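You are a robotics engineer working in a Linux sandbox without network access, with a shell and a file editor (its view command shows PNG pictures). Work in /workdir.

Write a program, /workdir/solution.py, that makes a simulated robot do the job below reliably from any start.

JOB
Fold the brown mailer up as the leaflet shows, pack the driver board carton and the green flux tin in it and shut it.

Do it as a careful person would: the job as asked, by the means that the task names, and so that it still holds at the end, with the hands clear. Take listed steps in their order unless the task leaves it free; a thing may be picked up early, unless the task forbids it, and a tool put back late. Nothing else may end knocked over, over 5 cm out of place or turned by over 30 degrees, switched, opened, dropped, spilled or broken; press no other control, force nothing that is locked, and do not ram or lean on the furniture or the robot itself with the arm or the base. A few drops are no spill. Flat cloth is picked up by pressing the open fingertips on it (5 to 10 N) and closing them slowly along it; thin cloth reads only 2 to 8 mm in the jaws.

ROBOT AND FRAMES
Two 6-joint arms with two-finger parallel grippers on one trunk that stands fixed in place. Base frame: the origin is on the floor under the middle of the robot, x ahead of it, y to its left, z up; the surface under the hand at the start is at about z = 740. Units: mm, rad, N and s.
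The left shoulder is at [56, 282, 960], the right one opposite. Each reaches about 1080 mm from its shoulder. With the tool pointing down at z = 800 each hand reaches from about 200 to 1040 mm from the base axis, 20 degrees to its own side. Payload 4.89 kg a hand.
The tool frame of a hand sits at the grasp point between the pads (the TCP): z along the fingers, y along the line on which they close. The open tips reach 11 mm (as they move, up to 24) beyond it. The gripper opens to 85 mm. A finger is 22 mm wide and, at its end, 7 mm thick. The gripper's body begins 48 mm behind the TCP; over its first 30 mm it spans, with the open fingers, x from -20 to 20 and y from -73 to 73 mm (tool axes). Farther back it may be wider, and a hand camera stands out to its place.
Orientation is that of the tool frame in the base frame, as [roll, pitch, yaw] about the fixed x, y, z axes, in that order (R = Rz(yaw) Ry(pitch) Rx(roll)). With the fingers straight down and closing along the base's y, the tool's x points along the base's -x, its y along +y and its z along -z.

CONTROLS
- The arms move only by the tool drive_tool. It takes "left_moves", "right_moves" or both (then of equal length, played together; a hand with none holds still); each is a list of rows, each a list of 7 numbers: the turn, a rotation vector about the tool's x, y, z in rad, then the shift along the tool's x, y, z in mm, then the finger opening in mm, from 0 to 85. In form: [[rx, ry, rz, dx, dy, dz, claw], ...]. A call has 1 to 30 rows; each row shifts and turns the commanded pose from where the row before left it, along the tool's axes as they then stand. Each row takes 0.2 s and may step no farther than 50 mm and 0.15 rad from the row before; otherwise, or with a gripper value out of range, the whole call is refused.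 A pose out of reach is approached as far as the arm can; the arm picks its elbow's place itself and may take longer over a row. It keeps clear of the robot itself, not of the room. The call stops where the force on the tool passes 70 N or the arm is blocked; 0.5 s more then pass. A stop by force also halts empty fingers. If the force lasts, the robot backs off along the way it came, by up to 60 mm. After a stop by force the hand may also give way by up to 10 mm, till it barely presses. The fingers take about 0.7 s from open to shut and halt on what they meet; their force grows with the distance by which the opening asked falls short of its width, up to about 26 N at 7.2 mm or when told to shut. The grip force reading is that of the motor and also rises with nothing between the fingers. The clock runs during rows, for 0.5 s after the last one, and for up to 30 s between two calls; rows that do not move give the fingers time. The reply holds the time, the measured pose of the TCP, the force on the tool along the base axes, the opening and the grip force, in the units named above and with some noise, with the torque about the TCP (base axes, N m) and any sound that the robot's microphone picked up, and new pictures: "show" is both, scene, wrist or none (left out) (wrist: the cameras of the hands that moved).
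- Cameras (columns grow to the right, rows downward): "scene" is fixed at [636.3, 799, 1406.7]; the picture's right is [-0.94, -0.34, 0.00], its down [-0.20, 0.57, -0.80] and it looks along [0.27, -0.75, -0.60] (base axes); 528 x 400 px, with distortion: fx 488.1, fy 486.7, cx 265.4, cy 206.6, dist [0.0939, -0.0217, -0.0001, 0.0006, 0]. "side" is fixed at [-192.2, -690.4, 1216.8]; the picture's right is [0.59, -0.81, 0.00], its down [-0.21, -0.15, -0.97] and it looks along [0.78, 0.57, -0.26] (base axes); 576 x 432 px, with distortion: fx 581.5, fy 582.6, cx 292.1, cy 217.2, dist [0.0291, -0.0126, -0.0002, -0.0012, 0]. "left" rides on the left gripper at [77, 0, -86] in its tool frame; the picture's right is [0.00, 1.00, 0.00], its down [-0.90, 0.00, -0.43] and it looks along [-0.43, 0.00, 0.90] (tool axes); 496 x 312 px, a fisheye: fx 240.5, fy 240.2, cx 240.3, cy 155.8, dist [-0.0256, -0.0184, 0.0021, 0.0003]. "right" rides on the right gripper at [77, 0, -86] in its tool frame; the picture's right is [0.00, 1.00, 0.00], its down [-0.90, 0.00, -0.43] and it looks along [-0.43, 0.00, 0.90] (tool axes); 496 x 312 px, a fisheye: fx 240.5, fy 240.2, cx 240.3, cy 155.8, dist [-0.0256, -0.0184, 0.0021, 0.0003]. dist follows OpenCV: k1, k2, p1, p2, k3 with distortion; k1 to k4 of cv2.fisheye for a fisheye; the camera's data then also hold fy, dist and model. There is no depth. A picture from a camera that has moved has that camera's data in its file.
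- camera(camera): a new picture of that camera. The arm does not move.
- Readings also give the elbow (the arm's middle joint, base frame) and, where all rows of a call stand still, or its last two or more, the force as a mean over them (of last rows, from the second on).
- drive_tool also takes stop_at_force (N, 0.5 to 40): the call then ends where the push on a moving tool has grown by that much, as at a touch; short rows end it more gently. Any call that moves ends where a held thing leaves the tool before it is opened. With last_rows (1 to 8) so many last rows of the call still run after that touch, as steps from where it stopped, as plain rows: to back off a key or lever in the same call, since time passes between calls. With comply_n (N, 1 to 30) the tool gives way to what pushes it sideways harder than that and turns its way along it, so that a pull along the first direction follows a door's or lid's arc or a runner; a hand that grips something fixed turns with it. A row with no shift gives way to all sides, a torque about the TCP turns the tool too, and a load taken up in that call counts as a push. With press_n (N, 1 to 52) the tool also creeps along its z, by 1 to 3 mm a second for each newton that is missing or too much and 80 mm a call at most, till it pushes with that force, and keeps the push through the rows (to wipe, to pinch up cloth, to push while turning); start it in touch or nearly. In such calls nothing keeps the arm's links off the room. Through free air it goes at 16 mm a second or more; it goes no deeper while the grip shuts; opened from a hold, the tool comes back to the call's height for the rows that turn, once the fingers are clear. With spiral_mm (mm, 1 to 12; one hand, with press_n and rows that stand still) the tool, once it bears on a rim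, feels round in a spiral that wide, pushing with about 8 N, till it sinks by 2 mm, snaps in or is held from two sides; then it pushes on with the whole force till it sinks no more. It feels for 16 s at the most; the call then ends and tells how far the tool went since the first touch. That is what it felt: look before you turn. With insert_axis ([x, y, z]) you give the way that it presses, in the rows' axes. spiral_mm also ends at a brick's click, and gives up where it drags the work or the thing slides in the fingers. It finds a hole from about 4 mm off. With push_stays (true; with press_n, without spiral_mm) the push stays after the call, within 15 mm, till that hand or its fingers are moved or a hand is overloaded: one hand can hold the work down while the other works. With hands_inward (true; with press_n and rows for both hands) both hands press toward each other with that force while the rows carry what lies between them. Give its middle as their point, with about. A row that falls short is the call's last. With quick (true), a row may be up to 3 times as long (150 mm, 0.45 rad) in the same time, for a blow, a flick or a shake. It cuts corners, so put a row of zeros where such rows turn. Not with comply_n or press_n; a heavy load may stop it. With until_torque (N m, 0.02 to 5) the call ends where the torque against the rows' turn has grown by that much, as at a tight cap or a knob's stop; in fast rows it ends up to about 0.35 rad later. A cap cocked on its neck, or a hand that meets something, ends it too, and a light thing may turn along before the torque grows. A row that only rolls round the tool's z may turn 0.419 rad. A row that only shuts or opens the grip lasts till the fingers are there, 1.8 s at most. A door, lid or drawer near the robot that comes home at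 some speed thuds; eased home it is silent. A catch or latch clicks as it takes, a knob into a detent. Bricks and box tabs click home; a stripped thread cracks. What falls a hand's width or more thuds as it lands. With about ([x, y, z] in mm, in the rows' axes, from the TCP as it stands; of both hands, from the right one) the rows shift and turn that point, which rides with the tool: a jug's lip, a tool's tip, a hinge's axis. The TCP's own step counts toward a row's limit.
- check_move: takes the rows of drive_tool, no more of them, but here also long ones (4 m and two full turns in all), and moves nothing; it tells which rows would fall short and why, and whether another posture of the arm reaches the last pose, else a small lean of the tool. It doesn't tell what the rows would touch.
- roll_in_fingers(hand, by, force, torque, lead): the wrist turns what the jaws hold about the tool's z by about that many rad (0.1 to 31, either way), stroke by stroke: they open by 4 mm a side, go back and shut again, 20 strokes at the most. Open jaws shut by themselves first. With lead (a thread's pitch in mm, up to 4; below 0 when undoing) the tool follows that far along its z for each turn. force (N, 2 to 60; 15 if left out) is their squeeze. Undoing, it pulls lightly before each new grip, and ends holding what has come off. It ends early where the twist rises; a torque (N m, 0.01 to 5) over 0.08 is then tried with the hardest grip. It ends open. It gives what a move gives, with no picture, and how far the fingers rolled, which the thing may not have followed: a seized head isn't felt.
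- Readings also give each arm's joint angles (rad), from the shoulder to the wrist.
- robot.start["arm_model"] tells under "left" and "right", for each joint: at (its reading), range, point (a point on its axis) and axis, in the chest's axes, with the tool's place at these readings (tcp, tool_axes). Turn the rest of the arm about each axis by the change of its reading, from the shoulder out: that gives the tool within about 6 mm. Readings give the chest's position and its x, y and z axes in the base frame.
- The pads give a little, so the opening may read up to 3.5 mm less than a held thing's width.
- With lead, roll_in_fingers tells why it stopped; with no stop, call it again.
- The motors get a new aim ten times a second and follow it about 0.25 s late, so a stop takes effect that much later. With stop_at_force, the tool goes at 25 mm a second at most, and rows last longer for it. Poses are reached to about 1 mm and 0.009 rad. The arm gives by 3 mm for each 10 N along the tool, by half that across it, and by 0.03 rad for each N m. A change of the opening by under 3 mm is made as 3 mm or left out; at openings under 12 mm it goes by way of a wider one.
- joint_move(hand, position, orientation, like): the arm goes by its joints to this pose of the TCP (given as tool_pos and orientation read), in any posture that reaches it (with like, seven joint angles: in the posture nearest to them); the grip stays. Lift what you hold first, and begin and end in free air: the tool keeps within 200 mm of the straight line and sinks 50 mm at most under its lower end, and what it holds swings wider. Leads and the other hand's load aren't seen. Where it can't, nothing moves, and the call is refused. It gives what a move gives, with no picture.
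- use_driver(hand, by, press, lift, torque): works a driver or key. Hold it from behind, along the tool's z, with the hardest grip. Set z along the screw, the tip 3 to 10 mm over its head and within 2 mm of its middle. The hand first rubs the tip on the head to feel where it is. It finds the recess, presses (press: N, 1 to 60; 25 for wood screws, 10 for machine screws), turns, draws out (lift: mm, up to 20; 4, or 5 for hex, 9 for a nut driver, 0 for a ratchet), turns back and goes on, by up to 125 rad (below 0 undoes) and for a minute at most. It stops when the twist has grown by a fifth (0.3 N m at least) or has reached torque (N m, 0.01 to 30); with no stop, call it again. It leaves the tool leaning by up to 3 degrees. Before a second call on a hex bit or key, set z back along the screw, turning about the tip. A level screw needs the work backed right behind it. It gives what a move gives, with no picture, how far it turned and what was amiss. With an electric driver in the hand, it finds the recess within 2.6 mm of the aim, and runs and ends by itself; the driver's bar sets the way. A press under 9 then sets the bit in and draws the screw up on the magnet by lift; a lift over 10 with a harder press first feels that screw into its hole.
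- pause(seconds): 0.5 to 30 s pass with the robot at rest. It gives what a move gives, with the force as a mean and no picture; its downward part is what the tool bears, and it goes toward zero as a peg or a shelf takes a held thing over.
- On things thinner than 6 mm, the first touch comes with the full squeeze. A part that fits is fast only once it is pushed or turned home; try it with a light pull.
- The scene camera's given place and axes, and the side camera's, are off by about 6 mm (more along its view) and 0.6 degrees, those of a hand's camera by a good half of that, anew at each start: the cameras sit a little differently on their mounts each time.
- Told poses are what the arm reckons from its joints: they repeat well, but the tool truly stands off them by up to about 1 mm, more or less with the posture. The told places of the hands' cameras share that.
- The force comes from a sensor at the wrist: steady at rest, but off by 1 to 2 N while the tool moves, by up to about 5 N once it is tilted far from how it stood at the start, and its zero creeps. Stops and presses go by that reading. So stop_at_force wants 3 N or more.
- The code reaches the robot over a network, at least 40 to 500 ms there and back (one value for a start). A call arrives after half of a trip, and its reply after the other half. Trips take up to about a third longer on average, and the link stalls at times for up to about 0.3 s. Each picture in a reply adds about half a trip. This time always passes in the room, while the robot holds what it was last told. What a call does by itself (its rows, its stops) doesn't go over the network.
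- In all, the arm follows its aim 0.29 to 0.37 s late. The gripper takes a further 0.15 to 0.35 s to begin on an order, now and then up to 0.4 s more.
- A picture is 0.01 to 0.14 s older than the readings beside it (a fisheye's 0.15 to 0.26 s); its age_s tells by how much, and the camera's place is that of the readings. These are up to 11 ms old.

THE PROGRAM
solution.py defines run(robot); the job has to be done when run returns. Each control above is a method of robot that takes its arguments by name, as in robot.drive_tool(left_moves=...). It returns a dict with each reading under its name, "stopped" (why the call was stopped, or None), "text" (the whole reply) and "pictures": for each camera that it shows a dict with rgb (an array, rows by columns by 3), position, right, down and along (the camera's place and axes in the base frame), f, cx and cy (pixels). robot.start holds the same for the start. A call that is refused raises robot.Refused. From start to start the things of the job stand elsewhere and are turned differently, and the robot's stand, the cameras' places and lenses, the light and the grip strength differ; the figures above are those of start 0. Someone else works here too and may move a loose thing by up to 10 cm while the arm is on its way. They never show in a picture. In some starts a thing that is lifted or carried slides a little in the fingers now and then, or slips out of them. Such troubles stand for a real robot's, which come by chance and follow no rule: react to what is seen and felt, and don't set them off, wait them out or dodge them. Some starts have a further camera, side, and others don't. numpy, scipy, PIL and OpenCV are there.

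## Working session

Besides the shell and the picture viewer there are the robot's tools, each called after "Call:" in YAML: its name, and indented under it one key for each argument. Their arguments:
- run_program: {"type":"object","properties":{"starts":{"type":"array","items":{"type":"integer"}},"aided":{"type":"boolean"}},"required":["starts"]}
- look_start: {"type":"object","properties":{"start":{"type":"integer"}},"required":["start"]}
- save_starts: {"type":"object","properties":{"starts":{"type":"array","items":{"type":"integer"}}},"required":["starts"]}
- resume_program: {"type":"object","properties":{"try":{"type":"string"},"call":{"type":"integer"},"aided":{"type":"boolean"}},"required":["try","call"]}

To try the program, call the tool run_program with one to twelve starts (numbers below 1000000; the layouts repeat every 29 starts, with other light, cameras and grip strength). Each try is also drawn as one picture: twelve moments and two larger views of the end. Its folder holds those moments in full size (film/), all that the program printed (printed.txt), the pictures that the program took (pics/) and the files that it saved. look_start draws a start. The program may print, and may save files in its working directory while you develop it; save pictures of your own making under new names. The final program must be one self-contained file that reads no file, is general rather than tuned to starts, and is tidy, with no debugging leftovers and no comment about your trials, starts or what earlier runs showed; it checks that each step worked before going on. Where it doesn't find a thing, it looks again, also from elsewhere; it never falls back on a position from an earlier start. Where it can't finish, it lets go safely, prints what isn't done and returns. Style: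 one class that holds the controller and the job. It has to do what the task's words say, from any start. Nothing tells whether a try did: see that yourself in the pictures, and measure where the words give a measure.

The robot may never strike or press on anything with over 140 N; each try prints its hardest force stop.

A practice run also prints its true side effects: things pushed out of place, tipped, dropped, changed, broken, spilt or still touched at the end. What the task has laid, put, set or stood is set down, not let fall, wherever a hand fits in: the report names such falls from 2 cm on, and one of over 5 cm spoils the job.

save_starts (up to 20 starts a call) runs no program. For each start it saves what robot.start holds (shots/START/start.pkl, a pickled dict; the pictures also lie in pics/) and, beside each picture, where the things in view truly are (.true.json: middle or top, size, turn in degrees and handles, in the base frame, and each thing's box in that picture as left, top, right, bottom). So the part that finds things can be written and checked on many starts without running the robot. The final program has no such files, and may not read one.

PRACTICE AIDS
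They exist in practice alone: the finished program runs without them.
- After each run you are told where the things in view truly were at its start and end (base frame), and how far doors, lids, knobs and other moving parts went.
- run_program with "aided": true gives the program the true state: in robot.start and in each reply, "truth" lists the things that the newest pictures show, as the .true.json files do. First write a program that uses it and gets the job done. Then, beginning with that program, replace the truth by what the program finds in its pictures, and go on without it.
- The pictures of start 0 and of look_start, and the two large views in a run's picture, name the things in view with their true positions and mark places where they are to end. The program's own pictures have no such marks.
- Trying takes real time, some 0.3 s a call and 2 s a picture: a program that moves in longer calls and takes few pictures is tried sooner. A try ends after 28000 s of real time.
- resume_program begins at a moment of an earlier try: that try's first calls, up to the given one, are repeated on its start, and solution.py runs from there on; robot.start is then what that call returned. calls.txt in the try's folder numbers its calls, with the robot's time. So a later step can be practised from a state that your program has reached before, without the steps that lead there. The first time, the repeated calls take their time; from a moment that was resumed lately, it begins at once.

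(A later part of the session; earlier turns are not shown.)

```bash
cd /workdir && cat src/b_move.py src/c_see.py
```

```text
class MailerJob:
    """Drives the robot, keeps track of the mailer and does the job step by step."""

    def __init__(self, robot):
        self.robot = robot
        self.reading = robot.start
        self.shoulder = {hand: np.add(robot.start['chest position'], robot.start['arm_model'][hand]['point'][0])
                         for hand in SIDE}
        self.aim = {hand: (*self.measured(hand), OPEN) for hand in SIDE}
        self.off_aim = set()
        self.heard = ''
        self.holder = None
        self.carrier = None
        self.state = dict.fromkeys([*POSE_LEEWAY, *PANELS, *self.mount_leeway()], 0.0)
        self.table_tint = {}
        self.edge = None
        self.items = {}

    # ---- moving ----

    def measured(self, hand):
        return (vec(*self.reading[f'{hand}_tool_pos']),
                Rotation.from_euler('xyz', self.reading[f'{hand}_orientation']).as_matrix())

    def gap(self, hand):
        return self.reading[f'{hand}_finger_gap']

    def force(self, hand):
        return vec(*self.reading[f'{hand}_ft_force'])

    def drive(self, paths, step=40, hold=0, **options):
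        """Drives the hands through their poses (TCP, tool axes, opening). Tells if a touch ended it."""
        track = plan_track({hand: [self.aim[hand], *poses] for hand, poses in paths.items()}, step)
        track += track[-1:] * hold
        while track:
            rows, track = track[:30], track[30:]
            moves = {f'{hand}_moves': rows_along([self.aim[hand], *(row[hand] for row in rows)]) for hand in paths}
            self.reading = self.robot.drive_tool(**moves, **options)
            self.heard += self.reading.get('heard') or ''
            stop, pressing = self.reading['stopped'], 'press_n' in options
            short = not pressing and any(np.linalg.norm(self.measured(hand)[0] - rows[-1][hand][0]) > 25
                                         for hand in paths)
            for hand in paths:
                unsure = stop or pressing or short or hand in self.off_aim
                self.aim[hand] = (*self.measured(hand), rows[-1][hand][2]) if unsure else rows[-1][hand]
            self.off_aim = self.off_aim | set(paths) if pressing or short else self.off_aim - set(paths)
            if stop and 'left the tool' in stop:
                number = re.search(r'row (\d+)', stop)
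                track = rows[int(number[1]) - 1 if number else -1:] + track
                return self.drive({hand: [row[hand] for row in track] for hand in paths}, step, **options)
            if stop and 'stop_at_force' in options:
                return True
            if stop or short:
                raise Failed(stop or 'a pose is out of reach')
        return False

    def move(self, hand, *poses, **options):
        return self.drive({hand: poses}, **options)

    def press(self, hand, force, toward=-Z, hold=2):
        """Pushes along a direction of the box frame; the push stays until the hand moves."""
        axis = self.box_axes() @ unit(toward) @ self.aim[hand][1]
        self.move(hand, self.aim[hand], hold=hold, press_n=force, push_stays=True, insert_axis=axis.tolist())

    def box_axes(self):
        return rot(Z, self.state['yaw'])

    def point(self, *xyz):
        """A point of the box frame in the base frame."""
        return vec(self.state['x'], self.state['y'], TABLE_Z) + self.box_axes() @ xyz

    def at(self, tip, axes, gap=0):
        """The pose that puts the fingertips at a point, with point and axes in the box frame."""
        axes = self.box_axes() @ axes
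        return self.point(*tip) - axes[:, 2] * tip_length(gap), axes, gap

    def resting(self, hand):
        return self.at((SIDE[hand] * 190, -70, 180), lean(SIDE[hand] * 30, -12))

    def withdraw(self, hand):
        """Lets go, backs out along the fingers and goes to wait beside the mailer."""
        if self.gap(hand) > 1.5 and self.aim[hand][2] == 0:
            self.move(hand, shifted(self.aim[hand], gap=min(self.gap(hand) + 26, OPEN)), hold=3)
        if hand == self.holder:
            self.holder = None
        if self.aim[hand][0][2] < TABLE_Z + 230:
            self.move(hand, shifted(self.aim[hand], -60 * self.aim[hand][1][:, 2] + 25 * Z))
        rise = max(0, TABLE_Z + 130 - self.aim[hand][0][2])
        self.move(hand, shifted(self.aim[hand], rise * Z), self.resting(hand))

    def steady(self, hand):
        """Has one hand hold the mailer: by its side wall once that stands, before that by its floor."""
        if self.holder == hand:
            return
        if self.holder:
            self.withdraw(self.holder)
        self.holder, k = hand, SIDE[hand]
        if self.state[f'{hand} inner wall'] < 45:
            self.pin(hand, k * 30, 0, lean(k * 45, -4))
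            return
        axes = lean(0, -26)
        self.move(hand, self.at((k * 89.5, -47, 110), axes, 45), self.at((k * 89.5, -9, 29), axes, 45))
        self.move(hand, self.at((k * 89.5, -9, 24), axes), hold=3)
        if not 5 < self.gap(hand) < 16:
            raise Failed(f'the {hand} wall is not between the fingers')

    def pin(self, hand, x, y, axes, force=30, heights=(70, 15, 0), step=40):
        """Presses the mailer onto the table with the shut fingertips."""
        level = CARD + standoff(axes, Z) + 1.5
        self.move(hand, *(self.at((x, y, level + z), axes) for z in heights), step=step)
        self.press(hand, force)

    # ---- seeing ----

    def picture(self, hand):
        """A new picture of a hand's camera, with maps of what its pixels show."""
        reply = self.robot.camera(camera=hand)
        view = dict(reply['pictures'][hand], hand=hand)
        view['axes'] = np.column_stack([view['right'], view['down'], view['along']])
        log = np.log(cv2.GaussianBlur(view['rgb'].astype(np.float32), (0, 0), 0.7) + 4)
        red, green, blue = log.transpose(2, 0, 1)
        colour = np.dstack([red - blue, green - (red + blue) / 2, log.mean(axis=2)])
        known = self.unhidden(view)

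        grid = np.stack(np.meshgrid(np.arange(650, 950, 5), np.arange(-250, 350, 5), TABLE_Z), -1)[:, :, 0]
        pixels = project(view, grid, self.state)
        on_table = sample(colour, pixels)[sample(known, pixels) > 0.9]
        if hand not in self.table_tint:
            self.table_tint[hand] = self.find_table_tint(on_table)
        tint = self.table_tint[hand]
        bare = on_table[np.linalg.norm(on_table[:, :2] - tint, axis=1) < 0.07, 2]
        level = np.median(bare) if len(bare) > 30 else np.median(colour[known > 0, 2])
        warm, greenish, light = (colour - vec(*tint, level)).astype(np.float32).transpose(2, 0, 1)

        known *= light > -1.3
        neutral = ramp(np.hypot(warm, 2 * greenish), 0.17, 0.09)
        maps = {
            'card': ramp(warm, 0.33, 0.45) * ramp(warm, 1.05, 0.85) * ramp(greenish, -0.02, 0.02),
            'table': neutral * ramp(light, 0.3, 0.15),
            'white': neutral * np.maximum(ramp(light, 0.1, 0.28), ramp(colour[..., 2], 5.45, 5.52)),
            'green': ramp(greenish - 0.5 * np.maximum(warm, 0), 0.06, 0.16),
            'blue': ramp(warm, -0.2, -0.45) * ramp(greenish, 0.2, 0.1),
        }
        view.update({name: m * known for name, m in maps.items()}, known=known, warm=warm)
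        return view

    @staticmethod
    def find_table_tint(colours):
        """The table's tint: the coolest one that covers a good share of the work area."""
        if len(colours) < 500:
            raise Failed('the table is not in view')
        warm = colours[:, 0]
        levels = np.percentile(warm, np.arange(1, 100))
        share = (np.abs(warm - levels[:, None]) < 0.04).mean(axis=1)
        level = levels[np.argmax(share > 0.3 * share.max())]
        return np.median(colours[np.abs(warm - level) < 0.1, :2], axis=0)

    def unhidden(self, view):
        """1 where a picture shows the room, 0 where it shows a hand or lies outside the lens."""
        rows, columns = np.indices(view['rgb'].shape[:2])
        hidden = (np.hypot(columns - view['cx'], rows - view['cy']) > 0.98 * view['f']).astype(np.uint8)
        for hand in SIDE:
            position, axes = self.measured(hand)
            for i, block in enumerate(hand_blocks(self.gap(hand))):
                corners = block @ axes.T + position
                if (hand, i) != (view['hand'], 1) and ((corners - view['position']) @ view['along']).max() > 0:
                    dense = ((corners + corners[:, None]) / 2).reshape(-1, 3)
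                    fill(hidden, cv2.convexHull(project(view, dense, self.state).astype(np.float32)))
        return 1 - cv2.dilate(hidden, np.ones((5, 5), np.uint8)).astype(np.float32)

    def top_view(self, views, middle, reach, step, height=0):
        """The views' maps, laid on a level plane; rows run along x and columns along y."""
        span = np.arange(-reach, reach + step / 2, step)
        grid = np.stack(np.meshgrid(middle[0] + span, middle[1] + span, TABLE_Z + height, indexing='ij'), -1)[:, :, 0]
        pixels = [project(view, grid, self.state) for view in views]
        top = {name: sum(sample(view[name], p) for view, p in zip(views, pixels))
               for name in ('known', 'card', 'table', 'white', 'green', 'blue')}
        count = np.maximum(top['known'], 1)
        return dict({name: m / count for name, m in top.items()}, grid=grid[..., :2])

    def find_edge(self, views):
        """Measures the x of the table's front edge, which the robot faces squarely."""
        top = self.top_view(views, (640, 60), 330, 1)
        table = top['table']
        floor = top['known'] - table - top['card']
        step = np.r_[-np.ones(30), 0, np.ones(30)]
        contrast = np.correlate((table - floor).mean(axis=1), step, 'same')
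        row = 150 + np.argmax(contrast[150:-150])
        band = slice(row - 15, row + 16)
        clean = (top['known'][band].min(axis=0) > 0.9) & (table[row + 8:row + 30].mean(axis=0) > 0.8) \
            & (top['card'][row - 30:row - 15].mean(axis=0) < 0.2)
        if clean.sum() < 30:
            return False
        profile = np.median(table[band, clean], axis=1)
        inside = ramp(profile, profile[:8].mean(), profile[-8:].mean())
        self.edge = top['grid'][row + 15, 0, 0] + 0.5 - inside.sum()
        return True

    def search_mailer(self, views, middle, reach, turn):
        """Sets the mailer's pose to the one, within reach and turn, that covers the most card."""
        step = 4
        top = self.top_view(views, middle, reach + 290, step, CARD)
        here = vec(self.state['x'], self.state['y'], 0)
        eye = np.mean([view['position'] for view in views], axis=0)

        def template(yaw):
            shape = np.zeros((161, 161), np.uint8)
            for rim in panel_rims(dict(self.state, yaw=yaw)):
                rays = rim[:, 0] - eye
                shadow = eye + rays * (TABLE_Z + CARD - eye[2]) / rays[:, 2:]
                fill(shape, (shadow - here)[:, 1::-1] / step + 80)
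            return [2.0 * shape - cv2.dilate(shape, np.ones((13, 13), np.uint8))]

        yaws = self.state['yaw'] + np.arange(-turn, turn + 1, 4)
        _, pixel, yaw = best_match([2 * top['card'] - top['known']], template, yaws)
        self.state.update(x=top['grid'][pixel][0], y=top['grid'][pixel][1], yaw=wrap(yaw))

    def outline_gaps(self, view, reach):
        """For the mailer's outline in a view: which rim points, their normals, and where the card ends."""
        rims = [project(view, rim, self.state) for rim in panel_rims(self.state)]
        shape = np.zeros(view['known'].shape, np.uint8)
        for rim in rims:
            fill(shape, rim[:, 0])
        points, ahead, above = np.concatenate(rims).transpose(1, 0, 2)
        normals = (ahead - points)[:, ::-1] * (1, -1)
        normals /= np.linalg.norm(normals, axis=1, keepdims=True) + 1e-9

        def across(image, offsets):
            return sample(image, points[:, None] + normals[:, None] * offsets[:, None])

        shape, near = shape.astype(np.float32), np.arange(2.0, 6.0)
        side = across(shape, -near).mean(axis=1) - across(shape, near).mean(axis=1)
        normals *= np.where(side < 0, -1, 1)[:, None]
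        offsets = np.arange(-reach - 3, reach + 3.1, 0.5)
        known = across(view['known'], offsets)
        card = 2 * across(view['card'], offsets) - known
        total = np.cumsum(np.pad(card, ((0, 0), (1, 0))), axis=1)
        at, width = np.arange(6, len(offsets) - 5), max(6, reach)
        step = 2 * total[:, at] - total[:, np.maximum(at - width, 0)] - total[:, np.minimum(at + width, len(offsets))]
        coarse = offsets[at[np.argmax(step - 0.02 * np.abs(offsets[at]), axis=1)]]
        close = np.abs(offsets - coarse[:, None]) <= 2.5
        slope = np.maximum(-np.gradient(across(view['warm'], offsets), axis=1), 0) ** 2 * close + 1e-12
        ends = slope @ offsets / slope.sum(axis=1) + 0.5 - np.abs(((above - points) * normals).sum(axis=1))
        ends[(step.max(axis=1) < 6) | (np.where(close, known, 1).min(axis=1) < 0.9)] = np.nan
        chosen = np.flatnonzero((np.abs(side) > 0.9) & (known[:, np.abs(offsets) < 3].min(axis=1) > 0.9))
        return chosen, normals[chosen], ends[chosen]

    def fit_mailer(self, views, free):
        """Fits the state's free entries, each given with its leeway, to the mailer's outline.

        Returns the share of the outline in view that matches.
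        """
        names, leeway = list(free), vec(*free.values())
        prior = vec(*(self.state[name] for name in names))
        for reach in (24, 16, 10, 6, 4, 3, 3):
            gaps = [self.outline_gaps(view, reach) for view in views]

            def along_normals(state):
                points = np.concatenate(panel_rims(state))[:, 0]
                return np.concatenate([(project(view, points[chosen], state) * normals).sum(axis=1)
                                       for view, (chosen, normals, _) in zip(views, gaps)])

            now = along_normals(self.state)
            errors = np.concatenate([ends for _, _, ends in gaps])
            found = np.isfinite(errors)
            if found.sum() < 25:
                return 0.0
            jacobian = np.column_stack([(along_normals({**self.state, name: self.state[name] + 0.1}) - now) / 0.1
                                        for name in names])[found]
            values, change = vec(*(self.state[name] for name in names)), np.zeros(len(names))
            for _ in range(6):
                weights = 0.5 / (1 + ((errors[found] - jacobian @ change) / (reach / 4)) ** 2) ** 2
                normal = (jacobian.T * weights) @ jacobian + np.diag(leeway ** -2)
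                change = np.linalg.solve(normal, (jacobian.T * weights) @ errors[found] + (prior - values) / leeway ** 2)
            self.state.update(zip(names, values + change))
        return np.sum(np.abs(errors[found] - jacobian @ change) < 1.5) / len(errors)

    def find_item(self, name, views, middle, reach, height=ITEM_HEIGHT):
        """The place and yaw of the carton or the tin within reach of middle, or None."""
        def match(views, middle, reach, step, yaws):
            top = self.top_view(views, middle, reach + 50, step, height)
            span = np.arange(-54, 55, step)
            gx, gy = np.meshgrid(span, span, indexing='ij')

            def carton(yaw):
                c, s = cos_sin(yaw)
                along, across = gx * c + gy * s, gy * c - gx * s
                top_face = (np.abs(along) < 39) & (np.abs(across) < 24)
                around = (np.abs(along) < 46) & (np.abs(across) < 31)
                band = top_face & (across > 10)
                return [4.0 * band - around, 1.5 * (top_face & ~band) - 0.75 * around, -1.0 * top_face]

            def tin(_):
                radius = np.hypot(gx, gy)
                return [2.0 * (radius < 25.5) - (radius < 38)]

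            if name == CARTON:
                score, pixel, yaw = best_match([top['blue'], top['white'], top['card']], carton, yaws)
            else:
                score, pixel, yaw = best_match([top['green']], tin, [0])
            return score, top['grid'][pixel], yaw, views

        by_hand = [[view for view in views if view['hand'] == hand] for hand in SIDE]
        _, place, yaw, views = max((match(group, middle, reach, 3, range(0, 360, 8)) for group in by_hand if group),
                                   key=lambda result: result[0])
        score, place, yaw, _ = match(views, place, 10, 1, yaw + np.arange(-8, 9, 2))
        return (place, yaw) if score > 0.5 else None
```

```bash
cd /workdir && cat src/d_look.py
```

```text
    @staticmethod
    def mount_leeway():
        return {(hand, i): 3 if i < 3 else 0.35 for hand in SIDE for i in range(6)}

    def look(self, hand, place, target, camera_side):
        self.move(hand, camera_pose(place, target, camera_side), hold=3)
        return self.picture(hand)

    def look_from(self, hand, place, target, camera_side):
        """A picture from a place in the box frame."""
        return self.look(hand, self.point(*place), self.point(*target), self.box_axes() @ camera_side)

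    def survey(self, aside=0):
        """Pictures of the whole work area, by both hands."""
        views = []
        for x in (670, 850):
            self.drive({hand: [camera_pose(vec(595, y + aside, 1180), vec(x, y + aside, TABLE_Z), -X)]
                        for hand, y in ((LEFT, 205), (RIGHT, -120))}, hold=3)
            views += [self.picture(hand) for hand in SIDE]
        return views

    def find_things(self):
        """Finds the table's edge, the flat mailer, the carton and the tin."""
        views = []
        for aside in (0, -70, 70):
            views += self.survey(aside)
            self.search_mailer(views, (790, 150), 260, 180)
            self.items = {name: self.find_item(name, views, (820, 20), 340) for name in ITEM_WIDTH}
            if self.fit_mailer(views, POSE_LEEWAY) > 0.25 and self.find_edge(views) and all(self.items.values()):
                return views
        raise Failed('the mailer, the carton, the tin or the edge of the table is not to be seen')

    def find_blank(self, middle):
        """Measures the pose of the flat mailer, which is expected about middle."""
        target = vec(middle[0] + 30, middle[1], TABLE_Z)
        self.drive({LEFT: [camera_pose(vec(min(target[0] - 60, 700), target[1], 1140), target, -X)],
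                    RIGHT: [(vec(560, -200, 900), rot(Z, FOLD_YAW) @ lean(15, -15), 0)]}, hold=3)
        views = [self.picture(LEFT)]
        self.search_mailer(views, middle, 160, 180)
        if self.fit_mailer(views, POSE_LEEWAY) < 0.4:
            self.find_things()

    def calibrate(self):
        """Fits the cameras' mounts, the flat mailer's pose and the table's edge to views all round."""
        views = [self.look_from(hand, place, (0, 40, 0), side) for hand, place, side in (
            (LEFT, (70, 40, 380), X), (LEFT, (0, 20, 330), -Y), (LEFT, (-70, 40, 380), -X))]
        self.move(LEFT, self.resting(LEFT))
        views += [self.look_from(RIGHT, place, (20, 20, 0), side) for place, side in (
            ((130, -90, 310), -Y), ((200, 0, 310), X))]
        self.move(RIGHT, self.resting(RIGHT))
        if self.fit_mailer(views, {**POSE_LEEWAY, **self.mount_leeway()}) < 0.6 or not self.find_edge(views):
            raise Failed('the mailer does not match its outline')

    def inspect(self, station, *creases):
        """Measures the mailer's pose and the given creases in a picture from one of four stations."""
        hand, *where = {
            'above': (LEFT, (0, -120, 420), (0, 20, 60), -Y),
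            'level': (LEFT, (-290, -20, 190), (0, 0, 50), Z),
            LEFT: (LEFT, (-200, -10, 330), (-60, 0, 30), -X),
            RIGHT: (RIGHT, (200, -10, 330), (60, 0, 30), X)}[station]
        view = self.look_from(hand, *where)
        self.fit_folds(view, creases)
        return view

    def fit_folds(self, view, creases):
        return 1

    def expect(self, crease, least):
        if self.state[crease] < least:
            raise Failed(f'the {crease} has sprung back to {self.state[crease]:.0f} degrees')
```

```bash
cd /workdir && cat src/e_job.py
```

```text
    # ---- the carton and the tin ----

    def clearance(self, views, middle, reach, ignore=None):
        """A function that tells how far points about middle are from other things on the table."""
        top = self.top_view(views, middle, reach, 3)
        taken = (top['known'] - top['table'] - top['card'] > 0.5) & (top['grid'][..., 0] > self.edge)
        if ignore:
            taken &= np.linalg.norm(top['grid'] - self.items[ignore][0], axis=2) > ITEM_RADIUS[ignore] + 14
        taken = cv2.morphologyEx(taken.astype(np.uint8), cv2.MORPH_OPEN, np.ones((3, 3), np.uint8))
        distance = 3 * np.minimum(cv2.distanceTransform(1 - taken, cv2.DIST_L2, 5), 100)
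        return lambda points: sample(distance, (points - top['grid'][0, 0])[None, :, ::-1] / 3)[0]

    @staticmethod
    def grip_pose(name, place, heading, tilt, gap):
        """The pose of a hand round an item, leaning toward heading, as its camera does."""
        axes = rot(Z, heading + 90) @ lean(0, -tilt)
        tip = vec(*place, TABLE_Z + 3 + 11 * cos_sin(tilt)[1])
        return tip - axes[:, 2] * tip_length(ITEM_WIDTH[name]), axes, gap

    def choose_grip(self, name, place, yaw, room):
        """The best hand, heading and lean within reach; the grip that suits packing comes first."""
        choices = []
        for hand in SIDE:
            homeward = np.degrees(np.arctan2(*(self.shoulder[hand][:2] - place)[::-1]))
            for heading in yaw + np.arange(0, 360, 180 if name == CARTON else 15):
                c, s = cos_sin(heading)
                swing = abs(wrap(heading - homeward))
                for tilt in (PACK_LEAN, 29, 36):
                    tcp, axes, _ = self.grip_pose(name, place, heading, tilt, OPEN)
                    spare = REACH - np.linalg.norm(tcp + 110 * Z - 242 * axes[:, 2] - self.shoulder[hand])
                    low_parts = [(0, -62), (0, -48), (0, 48), (0, 62), *([(125, 0)] if tilt > PACK_LEAN else [])]
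                    crowding = max(0, 30 - room(place + vec(*low_parts) @ [[c, s], [-s, c]]).min())
                    cost = 100 * (hand == LEFT) + 3 * tilt + 2 * crowding + swing / 8 + 2 * max(0, 25 - spare)
                    if spare > 0 and swing < 110:
                        choices.append((cost, hand, heading, tilt))
        if not choices:
            raise Failed(f'the {name} is out of reach')
        return min(choices)[1:]

    def locate(self, name):
        """Looks for an item where it was last, then over the whole table. Returns the views."""
        place = vec(*self.items[name][0], TABLE_Z)
        views = [self.look(RIGHT, vec(min(place[0] - 110, 740), min(place[1] - 50, 0), 1090), place, -X)]
        found = self.find_item(name, views, place, 130)
        for aside in (0, -70, 70):
            if not found:
                views = self.survey(aside)
                found = self.find_item(name, views, (820, 20), 340)
                self.move(LEFT, self.resting(LEFT))
        if not found:
            raise Failed(f'the {name} is not to be seen')
        self.items[name] = found
        return views

    def pick(self, name):
        """Lifts an item off the table. Returns the hand and its lean."""
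        views = self.locate(name)
        room = self.clearance(views, self.items[name][0], 220, name)
        hand, heading, tilt = self.choose_grip(name, *self.items[name], room)
        if hand == LEFT:
            self.move(RIGHT, self.resting(RIGHT))
        place, yaw = self.items[name]
        self.move(hand, shifted(self.grip_pose(name, place, heading, tilt, OPEN), 110 * Z), hold=3)
        found = self.find_item(name, [self.picture(hand)], place, 120)
        self.items[name] = found or self.items[name]
        if not found or np.linalg.norm(found[0] - place) > 25:
            raise Failed(f'the {name} has moved')
        grip = self.grip_pose(name, found[0], heading + wrap(found[1] - yaw, 180), tilt, OPEN)
        self.move(hand, shifted(grip, 60 * Z), shifted(grip, 26 * Z))
        if self.move(hand, grip, step=5, stop_at_force=8):
            raise Failed(f'something is in the way of the {name}')
        self.move(hand, shifted(grip, gap=0), hold=3)
        self.carrier = hand
        self.check_grip(name)
        self.move(hand, shifted(grip, 75 * Z, 0), step=20)
        self.check_grip(name)
        return hand, heading, tilt

    def check_grip(self, name):
        if abs(self.gap(self.carrier) - ITEM_WIDTH[name] + 2) > 6:
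            raise Failed(f'the {name} is not in the fingers')

    def set_down(self, pose):
        """Lowers what is held toward a pose until it touches, and lets go. Returns how far short that was."""
        hand, self.carrier = self.carrier, None
        self.move(hand, shifted(pose, -3 * Z), step=4, stop_at_force=5)
        short = self.measured(hand)[0][2] - pose[0][2]
        self.move(hand, shifted(self.aim[hand], gap=min(self.gap(hand) + 13, OPEN)), hold=3)
        return short

    def in_the_way(self, places, radius, margin=0):
        """Which places lie in the flat mailer's way to the table's edge, or in the right arm's."""
        x, y = (np.atleast_2d(places) - (self.edge, FOLD_Y)).T
        turn = wrap(FOLD_YAW - self.state['yaw'])
        stations = [vec(*self.point(0, 20, 0)[:2], self.state['yaw']), vec(*self.blank_goal(turn), self.state['yaw']),
                    vec(*self.blank_goal(turn), self.state['yaw'] + turn), vec(*self.blank_goal(0), self.state['yaw'] + turn)]
        swept = []
        for a, b in zip(stations, stations[1:]):
            for *hub, yaw in np.linspace(a, b, 20):
                middle = hub - 20 * rot(Z, yaw)[:2, 1]
                swept += panel_rims(dict(self.state, x=middle[0], y=middle[1], yaw=yaw))
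        distance, _ = KDTree(np.concatenate(swept)[:, 0, :2]).query(np.atleast_2d(places))
        return (distance < radius + 15 + margin) | ((x < 190 + margin) & (y > -285 - margin)) | ((x < 55) & (y > -420))

    def park(self, name, views):
        """Puts an item on a free spot where the right hand can take it for packing."""
        middle = vec(self.edge + 230, FOLD_Y - 310)
        spots = middle + np.mgrid[-100:61:10, -130:71:10].reshape(2, -1).T
        cost = np.linalg.norm(spots - middle, axis=1) + 5 * np.maximum(90 - self.clearance(views, middle, 240, name)(spots), 0)
        spot = spots[np.argmin(cost + 1000 * self.in_the_way(spots, ITEM_RADIUS[name], 15))]
        hand, heading, tilt = self.pick(name)
        homeward = np.degrees(np.arctan2(*(self.shoulder[RIGHT][:2] - spot)[::-1]))
        pose = self.grip_pose(name, spot, homeward if hand == RIGHT else 180, tilt, 0)
        self.move(hand, shifted(pose, 75 * Z), shifted(pose, 15 * Z), step=25)
        self.check_grip(name)
        self.set_down(pose)
        self.items[name] = (spot, homeward)
        self.move(hand, shifted(self.aim[hand], 130 * Z))

    def clear_the_way(self):
        """Finds the things, and parks those items that are in the way."""
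        for _ in range(5):
            views = self.find_things()
            names = [name for name, (place, _) in self.items.items() if self.in_the_way(place, ITEM_RADIUS[name])[0]]
            if not names:
                return
            self.park(names[0], views)
        raise Failed('the way is not clear')

    def pack(self, name):
        """Sets an item on its side of the box's floor, tilted so that the hand clears the wall."""
        if self.holder:
            self.withdraw(self.holder)
        self.inspect('above')
        self.move(LEFT, self.resting(LEFT))
        views = self.locate(name)
        room = self.clearance(views, self.items[name][0], 220, name)
        if self.choose_grip(name, *self.items[name], room)[::2] != (RIGHT, PACK_LEAN):
            self.park(name, views)
        self.pick(name)
        spot, tilt = ITEM_SPOT[name], rot(Y, -np.sign(ITEM_SPOT[name]) * PACK_TILT)

        def over(x, y, z):
            tip = tilt @ vec(0, 0, 3 + 11 * cos_sin(PACK_LEAN)[1])
            low = CARD + ITEM_WIDTH[name] / 2 * cos_sin(PACK_TILT)[1]
            return shifted(self.at(tip + (x, y, low + z), tilt @ lean(0, -PACK_LEAN), ITEM_WIDTH[name]), gap=0)

        self.move(RIGHT, over(180, -50, 80), over(spot, -45, 75), over(spot, -9, 68), step=25)
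        self.check_grip(name)
        if self.move(RIGHT, over(spot, -8, 55), over(spot, 0, 25), step=5, stop_at_force=8):
            raise Failed(f'the {name} does not go into the box')
        self.set_down(over(spot, 0, 0))
        gap = self.aim[RIGHT][2]
        self.move(RIGHT, *(shifted(pose, gap=gap) for pose in (over(spot, 0, 20), over(spot, -12, 65), over(spot, -50, 110))),
                  self.resting(RIGHT))
        found = self.find_item(name, [self.inspect('above')], self.point(0, 0, 0), 70, CARD + ITEM_HEIGHT)
        if not found:
            raise Failed(f'the {name} is not in the box')

    # ---- the flat mailer ----

    def blank_goal(self, turn):
        """Where the flat mailer's middle is to go: a place with room to turn, then the table's edge."""
        return vec(self.edge + 150, FOLD_Y + 25) if abs(turn) > 20 else vec(self.edge + 69, FOLD_Y + 5)

    def slide_blank(self, slack):
        """Drags the flat mailer with the fingertips until its front wall overhangs the table's edge.

        The card slips under the fingers, and follows them by about two thirds.
        """
        follows = 0.65
        for _ in range(12):
            turn = wrap(FOLD_YAW - self.state['yaw'])
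            hub = self.point(0, 20, 0)[:2]
            shift = self.blank_goal(turn) - hub
            if np.all(np.abs([turn, *shift]) < slack * vec(0.5, 1, 3)):
                return
            travel = shift / follows
            if np.linalg.norm(shift) > 30:
                shift, travel = vec(shift, travel) * min(1, 130 / np.linalg.norm(shift))
                strokes = {LEFT: [hub + (shift - travel) / 2, hub + (shift + travel) / 2]}
            else:
                sweep = np.clip(turn / follows, -100, 100)
                travel *= min(1, 20 / (np.linalg.norm(travel) + 0.1))
                strokes = {hand: [hub + travel * (t + 0.3) - k * 110 * vec(*cos_sin(90 + sweep * t))
                                  for t in np.linspace(-0.5, 0.5, int(abs(sweep) / 8) + 2)] for hand, k in SIDE.items()}
            self.stroke(strokes)
            self.find_blank(hub + shift)
        raise Failed('the mailer does not slide into place')

    def stroke(self, strokes):
        """Draws the shut fingertips along lines on the flat mailer, pressed on with about 10 N."""
        def on_card(hand, place, height):
            axes = rot(Z, FOLD_YAW) @ lean(SIDE[hand] * 15, -15)
            tip = vec(*place, TABLE_Z + CARD / 2 + standoff(axes, Z) + height)
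            return tip - axes[:, 2] * tip_length(0), axes, 0

        self.drive({hand: [on_card(hand, line[0], z) for z in (60, 8)] for hand, line in strokes.items()}, hold=2)
        unloaded = {hand: self.force(hand)[2] for hand in strokes}
        self.drive({hand: [on_card(hand, line[0], -5)] for hand, line in strokes.items()}, step=5, hold=2)
        height = {hand: -5 + 0.3 * (self.force(hand)[2] - unloaded[hand] - 10) for hand in strokes}
        self.drive({hand: [on_card(hand, place, height[hand]) for place in line] for hand, line in strokes.items()},
                   step=8, hold=1)
        self.drive({hand: [on_card(hand, line[-1], 50)] for hand, line in strokes.items()})

    def place_blank(self):
        self.find_blank(self.point(0, 20, 0))
        self.slide_blank(slack=12)
        self.calibrate()
        self.slide_blank(slack=3)

    # ---- folding ----

    def on_back_wall(self, angle, radius=44, x=35, to_x=-18, off=0):
        axes = lean(to_x, np.interp(angle, [90, 125, 160], [30, 14, 0]), 90)
        y, z = on_arc(angle, radius, standoff(axes, vec(0, *on_arc(angle, 0, 1))) + off)
        return self.at((x, 56.5 + y, 1.5 + z), axes)

    def round_the_lid(self):
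        """The left hand's way from the back of the upright wall to above the mailer."""
        return [self.on_back_wall(90, off=18), self.on_back_wall(90, 110, off=45),
                self.at((-130, 155, 230), lean(-30, 10, 70)), self.at((-130, 70, 300), lean(-20, 0, 40))]

    def raise_back_wall(self):
        """The right hand tips the lid up over the table's edge; the left gets under it and folds it over."""
        def under_lid(angle):
            y, z = on_arc(angle, 190, np.interp(angle, [15, 40, 100], [44, 29, 15]))
            return self.at((-58, 56.5 + y, 1.5 + z), slant(180, 55, vec(0, *cos_sin(min(1.2 * angle, 90)))))

        beside, low, on_wall = slant(180, 55, Y), slant(-73, 66, -Z), self.on_back_wall
        self.drive({LEFT: [self.at((-150, 150, 120), lean(-35, 0, 80)), self.at((-105, 243, 70), beside),
                           self.at((-100, 243, 17), beside)],
                    RIGHT: [self.at((110, -120, 150), slant(-60, 35, -Y)), self.at((30, -95, 60), low),
                            self.at((30, -95, 16), low)]})
        self.move(RIGHT, self.at((30, -95, -7), low), step=6)
        self.move(LEFT, self.at((-58, 243, 17), beside), step=15)
        self.move(RIGHT, self.at((30, -95, 25), low), step=14)
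        self.pin(RIGHT, 76, -23, low, heights=(28, 0), step=14)
        self.move(LEFT, *map(under_lid, range(20, 91, 7)))
        self.move(LEFT, *map(under_lid, np.linspace(97, 132, 5)),
                  on_wall(130, 150, -30, -28), on_wall(128, 100, 0, -20), on_wall(126), step=25)
        self.move(LEFT, *map(on_wall, np.linspace(131, 150, 5)), hold=5)
        self.move(LEFT, on_wall(125), on_wall(100, off=5), *self.round_the_lid())
        self.move(RIGHT, shifted(self.aim[RIGHT], 35 * Z))
        self.move(RIGHT, self.at((150, -70, 90), lean(35, -35)), self.resting(RIGHT))
        self.state['back wall'] = 78
        self.inspect('above', 'back wall')
        self.expect('back wall', 60)

    def crease_back_wall(self):
        """Presses the back wall nearly flat, so that it springs back to square."""
        on_wall = self.on_back_wall
        self.pin(RIGHT, 152, -20, lean(45, -4), 35)
        self.move(LEFT, *self.round_the_lid()[::-1])
        self.move(LEFT, *map(on_wall, np.linspace(95, 154, 9)), step=15)
        self.move(LEFT, on_wall(154, off=-11), step=4, hold=18)
        self.move(LEFT, on_wall(150, off=3), on_wall(125), on_wall(100, off=5), *self.round_the_lid())
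        self.withdraw(RIGHT)
        self.state.update({'back wall': 89, 'left back ear': -20, 'right back ear': -20})
        self.inspect('above', 'back wall')
        self.expect('back wall', 84)

    def fold_front_wall(self):
        """The right hand comes up under the overhanging wall while the left holds the floor down."""
        def on_wall(angle, off=0):
            axes = lean(np.interp(angle, [60, 150], [8, 25]), np.interp(angle, [0, 60, 150], [-65, -58, -5]))
            normal = vec(0, *on_arc(angle, 0, 1)) * (1, -1, 1)
            y, z = on_arc(angle, 42, standoff(axes, normal) + off + np.interp(angle, [0, 30], [8, 0]))
            return self.at((55, -56.5 - y, 1.5 + z), axes)

        first = 0 if self.state['front wall'] < 55 else 60
        if first == 0 and self.state['x'] - self.edge > 65:
            raise Failed('the front wall does not overhang the table')
        axes, low = lean(-12, -23), lean(30, -55)
        below = [self.at((120, -135, 50), low), self.at((100, -135, -22), low), on_wall(0, 4)]
        self.drive({LEFT: [self.at((-80, -50, 190), axes)], RIGHT: [on_wall(first, 30)] if first else below})
        self.pin(LEFT, -65, 31, axes, 35)
        self.move(RIGHT, *map(on_wall, np.linspace(first + 5, 154, 18)))
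        self.move(RIGHT, on_wall(154, -11), step=4, hold=18)
        self.move(RIGHT, on_wall(150, 3), on_wall(125), on_wall(100, 3), on_wall(85, 20),
                  self.at((90, -110, 85), lean(25, -40)), self.resting(RIGHT))
        self.move(LEFT, self.at((-68, 5, 80), axes), self.at((-80, -40, 190), axes))
        self.state.update({'front wall': 89, 'left front ear': -20, 'right front ear': -20})
        self.inspect('above', 'front wall')
        self.expect('front wall', 84)

    def carry(self, hand, overhang):
        """Slides the held mailer, squarely, until its middle is so far from the table's edge."""
        tcp, axes, gap = self.aim[hand]
        tcp, axes = (tcp - self.point(0, 0, 0)) @ self.box_axes(), self.box_axes().T @ axes
        self.state.update(x=self.edge + overhang, y=FOLD_Y - 5, yaw=FOLD_YAW)
        self.move(hand, (self.point(*tcp), self.box_axes() @ axes, gap), step=12)

    def pull_to_edge(self):
        """Draws the mailer by its front wall to where the side walls overhang the table's edge."""
        for _ in range(3):
            if abs(self.state['x'] - self.edge - 26) < 3 and abs(wrap(self.state['yaw'] - FOLD_YAW)) < 2 \
                    and abs(self.state['y'] - FOLD_Y) < 20:
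                return
            axes, clear = lean(-15, 0, -90), self.at((-60, -40, 130), lean(-25, -4, -30), 50)
            self.move(LEFT, clear, self.at((-30, -60, 90), axes, 50), self.at((-30, -60, 30), axes, 50))
            self.move(LEFT, self.at((-30, -57, 30), axes), hold=3)
            self.carry(LEFT, 26)
            self.move(LEFT, shifted(self.aim[LEFT], gap=30), hold=3)
            self.move(LEFT, self.at((-30, -57, 90), axes, 30), self.at((-60, -40, 130), lean(-25, -4, -30), 30))
            self.inspect('above')
        raise Failed('the mailer does not come to the edge of the table')

    def fold_ears(self, hand):
        """Folds in the front and back ear on one side, well past square, as they spring back."""
        k = SIDE[hand]
        self.steady(OTHER[hand])
        for name, end in ((f'{hand} front ear', -1), (f'{hand} back ear', 1)):
            def on_ear(angle, off=0, radius=38, z=16):
                axes = lean(k * 50, end * np.interp(angle, [0, 90], [15, 0]))
                normal = vec(*on_arc(angle, 0, 1), 0) * (k, -end, 0)
                x, y = on_arc(angle, radius, standoff(axes, normal) + off)
                return self.at((k * (90 + x), end * (58 - y), z), axes)

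            self.move(hand, on_ear(-40, 10, 85, 70), on_ear(-40, 10, 75), on_ear(-40, 8))
            self.move(hand, *map(on_ear, np.linspace(-30, 152, 16)), hold=10)
            self.move(hand, *map(on_ear, np.linspace(137, 60, 5)), on_ear(60, 25, 38, 30), on_ear(60, 60, 38, 70))
            self.state[name] = 90
        self.move(hand, self.resting(hand))
        self.inspect(hand, f'{hand} front ear', f'{hand} back ear')
        self.move(hand, self.resting(hand))
        self.expect(f'{hand} front ear', 45)
        self.expect(f'{hand} back ear', 45)

    def fold_side_wall(self, hand):
        """Lifts a side wall by its overhanging corner, rolls it over the ears and presses its tabs home."""
        k = SIDE[hand]
        self.steady(OTHER[hand])

        def under(angle, off=0, y=-38, radius=106):
            axes = lean(k * np.interp(angle, [0, 45, 95], [58, 55, 30]), -5, k * np.interp(angle, [35, 95], [0, 90]))
            nx, nz = on_arc(angle, 0, 1)
            x, z = on_arc(angle, radius, standoff(axes, vec(k * nx, 0, nz)) + off + np.interp(angle, [0, 40], [9, 0]))
            return self.at((k * (93 + x), y, 1.5 + z), axes)

        def over(angle):
            axes = lean(k * np.interp(angle, [0, 90, 140], [30, 15, 0]), -3, k * 90)
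            nx, nz = on_arc(90 + angle, 0, 1)
            x, z = on_arc(90 + angle, np.interp(angle, [0, 60, 120], [48, 44, 53]), standoff(axes, vec(k * nx, 0, nz)))
            return self.at((k * (np.interp(angle, [0, 90, 180], [93, 89, 86.1]) + x),
                            np.interp(angle, [0, 120], [-36, -20]), 59.7 + z), axes)

        beside, inside, above = under(0, 5, -45, 145), lean(-k * 14, -3, k * 90), lean(k * 5, -3, k * 90)
        self.move(hand, shifted(beside, 90 * Z), beside)
        self.move(hand, under(0, 5), *map(under, np.linspace(0, 90, 12)), step=20)
        self.move(hand, *map(over, np.linspace(10, 135, 12)),
                  self.at((k * 47, -12, 18), inside), self.at((k * 55, -8, 10), inside), step=15)
        self.heard = ''
        if self.state[f'{OTHER[hand]} inner wall'] < 45:
            self.press(OTHER[hand], 45)
        self.move(hand, self.at((k * 76, -8, 14), inside), step=4)
        self.press(hand, 26, (k, 0, 0.2), hold=10)
        self.move(hand, self.at((k * 40, -8, 25), inside))
        self.move(hand, self.at((k * 55, 0, 75), above), self.at((k * 80, 5, 72), above),
                  self.at((k * 80, 5, 64), above), step=20)
        self.press(hand, 28, hold=8)
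        self.move(hand, shifted(self.aim[hand], 45 * Z))
        self.move(hand, self.at((k * 130, -30, 140), lean(k * 20, -5, k * 45)), self.resting(hand))
        if 'click' not in self.heard:
            raise Failed(f'the tabs of the {hand} wall did not click home')
        self.state.update({f'{hand} {name}': 90 for name in ('outer wall', 'wall top', 'inner wall')})
        if self.state[f'{OTHER[hand]} inner wall'] < 45:
            self.withdraw(OTHER[hand])
        self.inspect('above')

    def fold_flap(self):
        """Pinches the tuck flap from the side and creases it, the lid leaning back a little."""
        self.steady(RIGHT)
        upright = lean(-45, 0, 90)

        def on_flap(angle, gap=0, out=0):
            lid = rot(X, -np.interp(angle, [40, 105], [0, 13]))
            flap = lid @ rot(X, angle)
            tip = vec(0, 57.5, 59.5) + 109.5 * lid[:, 2] + flap @ (vec(-48, 0, 24) - upright[:, 2] * out)
            return shifted(self.at(tip, flap @ upright), gap=gap)

        self.move(LEFT, self.at((-150, -20, 230), lean(-35, 0), 40), on_flap(0, 40, 70), on_flap(0, 40))
        self.move(LEFT, on_flap(0), hold=3)
        self.move(LEFT, *map(on_flap, np.linspace(7, 105, 15)), hold=10)
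        self.move(LEFT, *map(on_flap, np.linspace(98, 60, 7)), on_flap(58, 24), hold=3)
        self.move(LEFT, on_flap(58, 24, 70), self.at((-150, -50, 260), lean(-30, -10, 30)))
        self.state['flap'] = 55
        self.inspect('above', 'flap')
        self.expect('flap', 35)

    def fold_wing(self, hand):
        k = SIDE[hand]
        self.steady(OTHER[hand])

        def on_wing(angle, off=0, radius=32, z=87):
            axes = lean(k * np.interp(angle, [90, 170], [55, 35]), np.interp(angle, [0, 90, 170], [15, -10, -42]))
            normal = vec(*on_arc(angle, 0, 1), 0) * (k, -1, 0)
            x, y = on_arc(angle, radius, standoff(axes, normal) + off)
            return self.at((k * (82 + x), 58 - y, z), axes)

        self.move(hand, self.resting(hand), on_wing(40, 30, 110, 170), on_wing(0, 15, 85), on_wing(0, 10))
        self.move(hand, *map(on_wing, np.linspace(0, 168, 17)), on_wing(168, -8), hold=15)
        self.move(hand, *map(on_wing, np.linspace(158, 80, 7)), on_wing(80, 50), self.resting(hand))
        self.state[f'{hand} wing'] = 95
        self.inspect(hand, f'{hand} wing')
        self.move(hand, self.resting(hand))
        self.expect(f'{hand} wing', 70)

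    def push_onto_table(self):
        self.steady(LEFT)
        self.carry(LEFT, 100)
        self.withdraw(LEFT)

    def shut_lid(self):
        """The left hand's two fingers curl the flap, lower the lid and tuck it in; the right holds the box."""
        def fingers(front, back):
            span = back - front
            return self.at((front + back) / 2, lean(0, -np.degrees(np.arctan2(span[2], span[1])), -90), np.linalg.norm(span))

        def astride(rise, curl=112, slack=0):
            """One finger on the flap and one on the lid, which rises at an angle from its crease."""
            (c, s), (flap_c, flap_s) = cos_sin(rise), cos_sin(rise - curl)
            crease, normal = vec(0, 57, 59.5), vec(0, s, c)
            front = crease + vec(0, -109.5 * c - 35 * flap_c + 1.5 * flap_s + np.clip(37 * flap_s, 0, 7.5),
                                 109.5 * s + 35 * flap_s + 1.5 * flap_c)
            toward = vec(0, *cos_sin(np.interp(rise, [22, 60, 90], [26, 8, 0])))
            return fingers(front, front + toward * (1.5 + slack - (front - crease) @ normal) / (toward @ normal))

        ledge = lean(25, 0, 90)
        self.move(RIGHT, self.at((170, -20, 130), lean(35, -10, 30)), self.at((125, -20, 120), ledge),
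                  self.at((99, 0, 75), ledge), self.at((99, 0, 62), ledge))
        self.press(RIGHT, 25)
        start = astride(90, 45, 12)
        self.move(LEFT, self.at((-60, -40, 270), lean(-15, 0, -60), start[2]), shifted(start, 30 * Z), start)
        self.move(LEFT, *(astride(90, curl, np.interp(curl, [45, 90, 112], [12, 8, 1])) for curl in np.linspace(52, 112, 9)))
        self.move(LEFT, *map(astride, np.r_[86:49:-4, 47:31:-3, 30:19:-2]), step=5, hold=2)
        self.move(LEFT, fingers(vec(0, -56, 72), vec(0, -15, 84)), fingers(vec(0, -68, 66), vec(0, -19, 74)),
                  fingers(vec(0, -74, 48), vec(0, -25, 56)), step=4, hold=10)
        self.move(LEFT, fingers(vec(0, -74, 68), vec(0, -25, 76)), fingers(vec(0, -90, 108), vec(0, -41, 116)), step=6)
        self.withdraw(RIGHT)
        self.state.update(lid=90, flap=90)
        self.inspect('above', 'lid')
        self.move(LEFT, self.resting(LEFT))
        self.inspect('level', 'lid')
        self.move(LEFT, self.resting(LEFT))
        self.expect('lid', 85)

    # ---- the job ----

    def clear_hands(self):
        """Sets down what is carried and takes both hands away."""
        if self.carrier and self.gap(self.carrier) > 10:
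            tcp, axes, gap = self.aim[self.carrier]
            self.set_down((vec(*tcp[:2], TABLE_Z + 25), axes, gap))
        self.carrier = None
        for hand in sorted(SIDE, key=lambda hand: hand == self.holder):
            with suppress(Failed, self.robot.Refused):
                self.withdraw(hand)

    def attempt(self, step, *arguments):
        """Does a step, and after a mishap does it again from clear hands."""
        for tries_left in (2, 1, 0):
            try:
                return step(*arguments)
            except (Failed, self.robot.Refused):
                self.clear_hands()
                if not tries_left:
                    raise

    def steps(self):
        return [
            ('clear the way', self.clear_the_way),
            ('bring the mailer to the edge of the table', self.place_blank),
            ('raise the back wall', self.raise_back_wall),
            ('crease the back wall', self.crease_back_wall),
            ('fold the front wall', self.fold_front_wall),
            ('let the side walls overhang', self.pull_to_edge),
            ('fold the right ears', self.fold_ears, RIGHT),
            ('fold the right wall', self.fold_side_wall, RIGHT),
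            ('fold the left ears', self.fold_ears, LEFT),
            ('fold the left wall', self.fold_side_wall, LEFT),
            ('fold the tuck flap', self.fold_flap),
            ('fold the left wing', self.fold_wing, LEFT),
            ('fold the right wing', self.fold_wing, RIGHT),
            ('push the box onto the table', self.push_onto_table),
            (f'pack the {CARTON}', self.pack, CARTON),
            (f'pack the {TIN}', self.pack, TIN),
            ('shut the lid', self.shut_lid)]

    def run(self):
        steps = self.steps()
        while steps:
            try:
                self.attempt(*steps[0][1:])
            except (Failed, self.robot.Refused) as trouble:
                print(f'Stopped, as {trouble}. Not done: {", ".join(step[0] for step in steps)}.')
                return
            steps.pop(0)
        print('The mailer is folded, packed and shut.')


def run(robot):
    MailerJob(robot).run()
```

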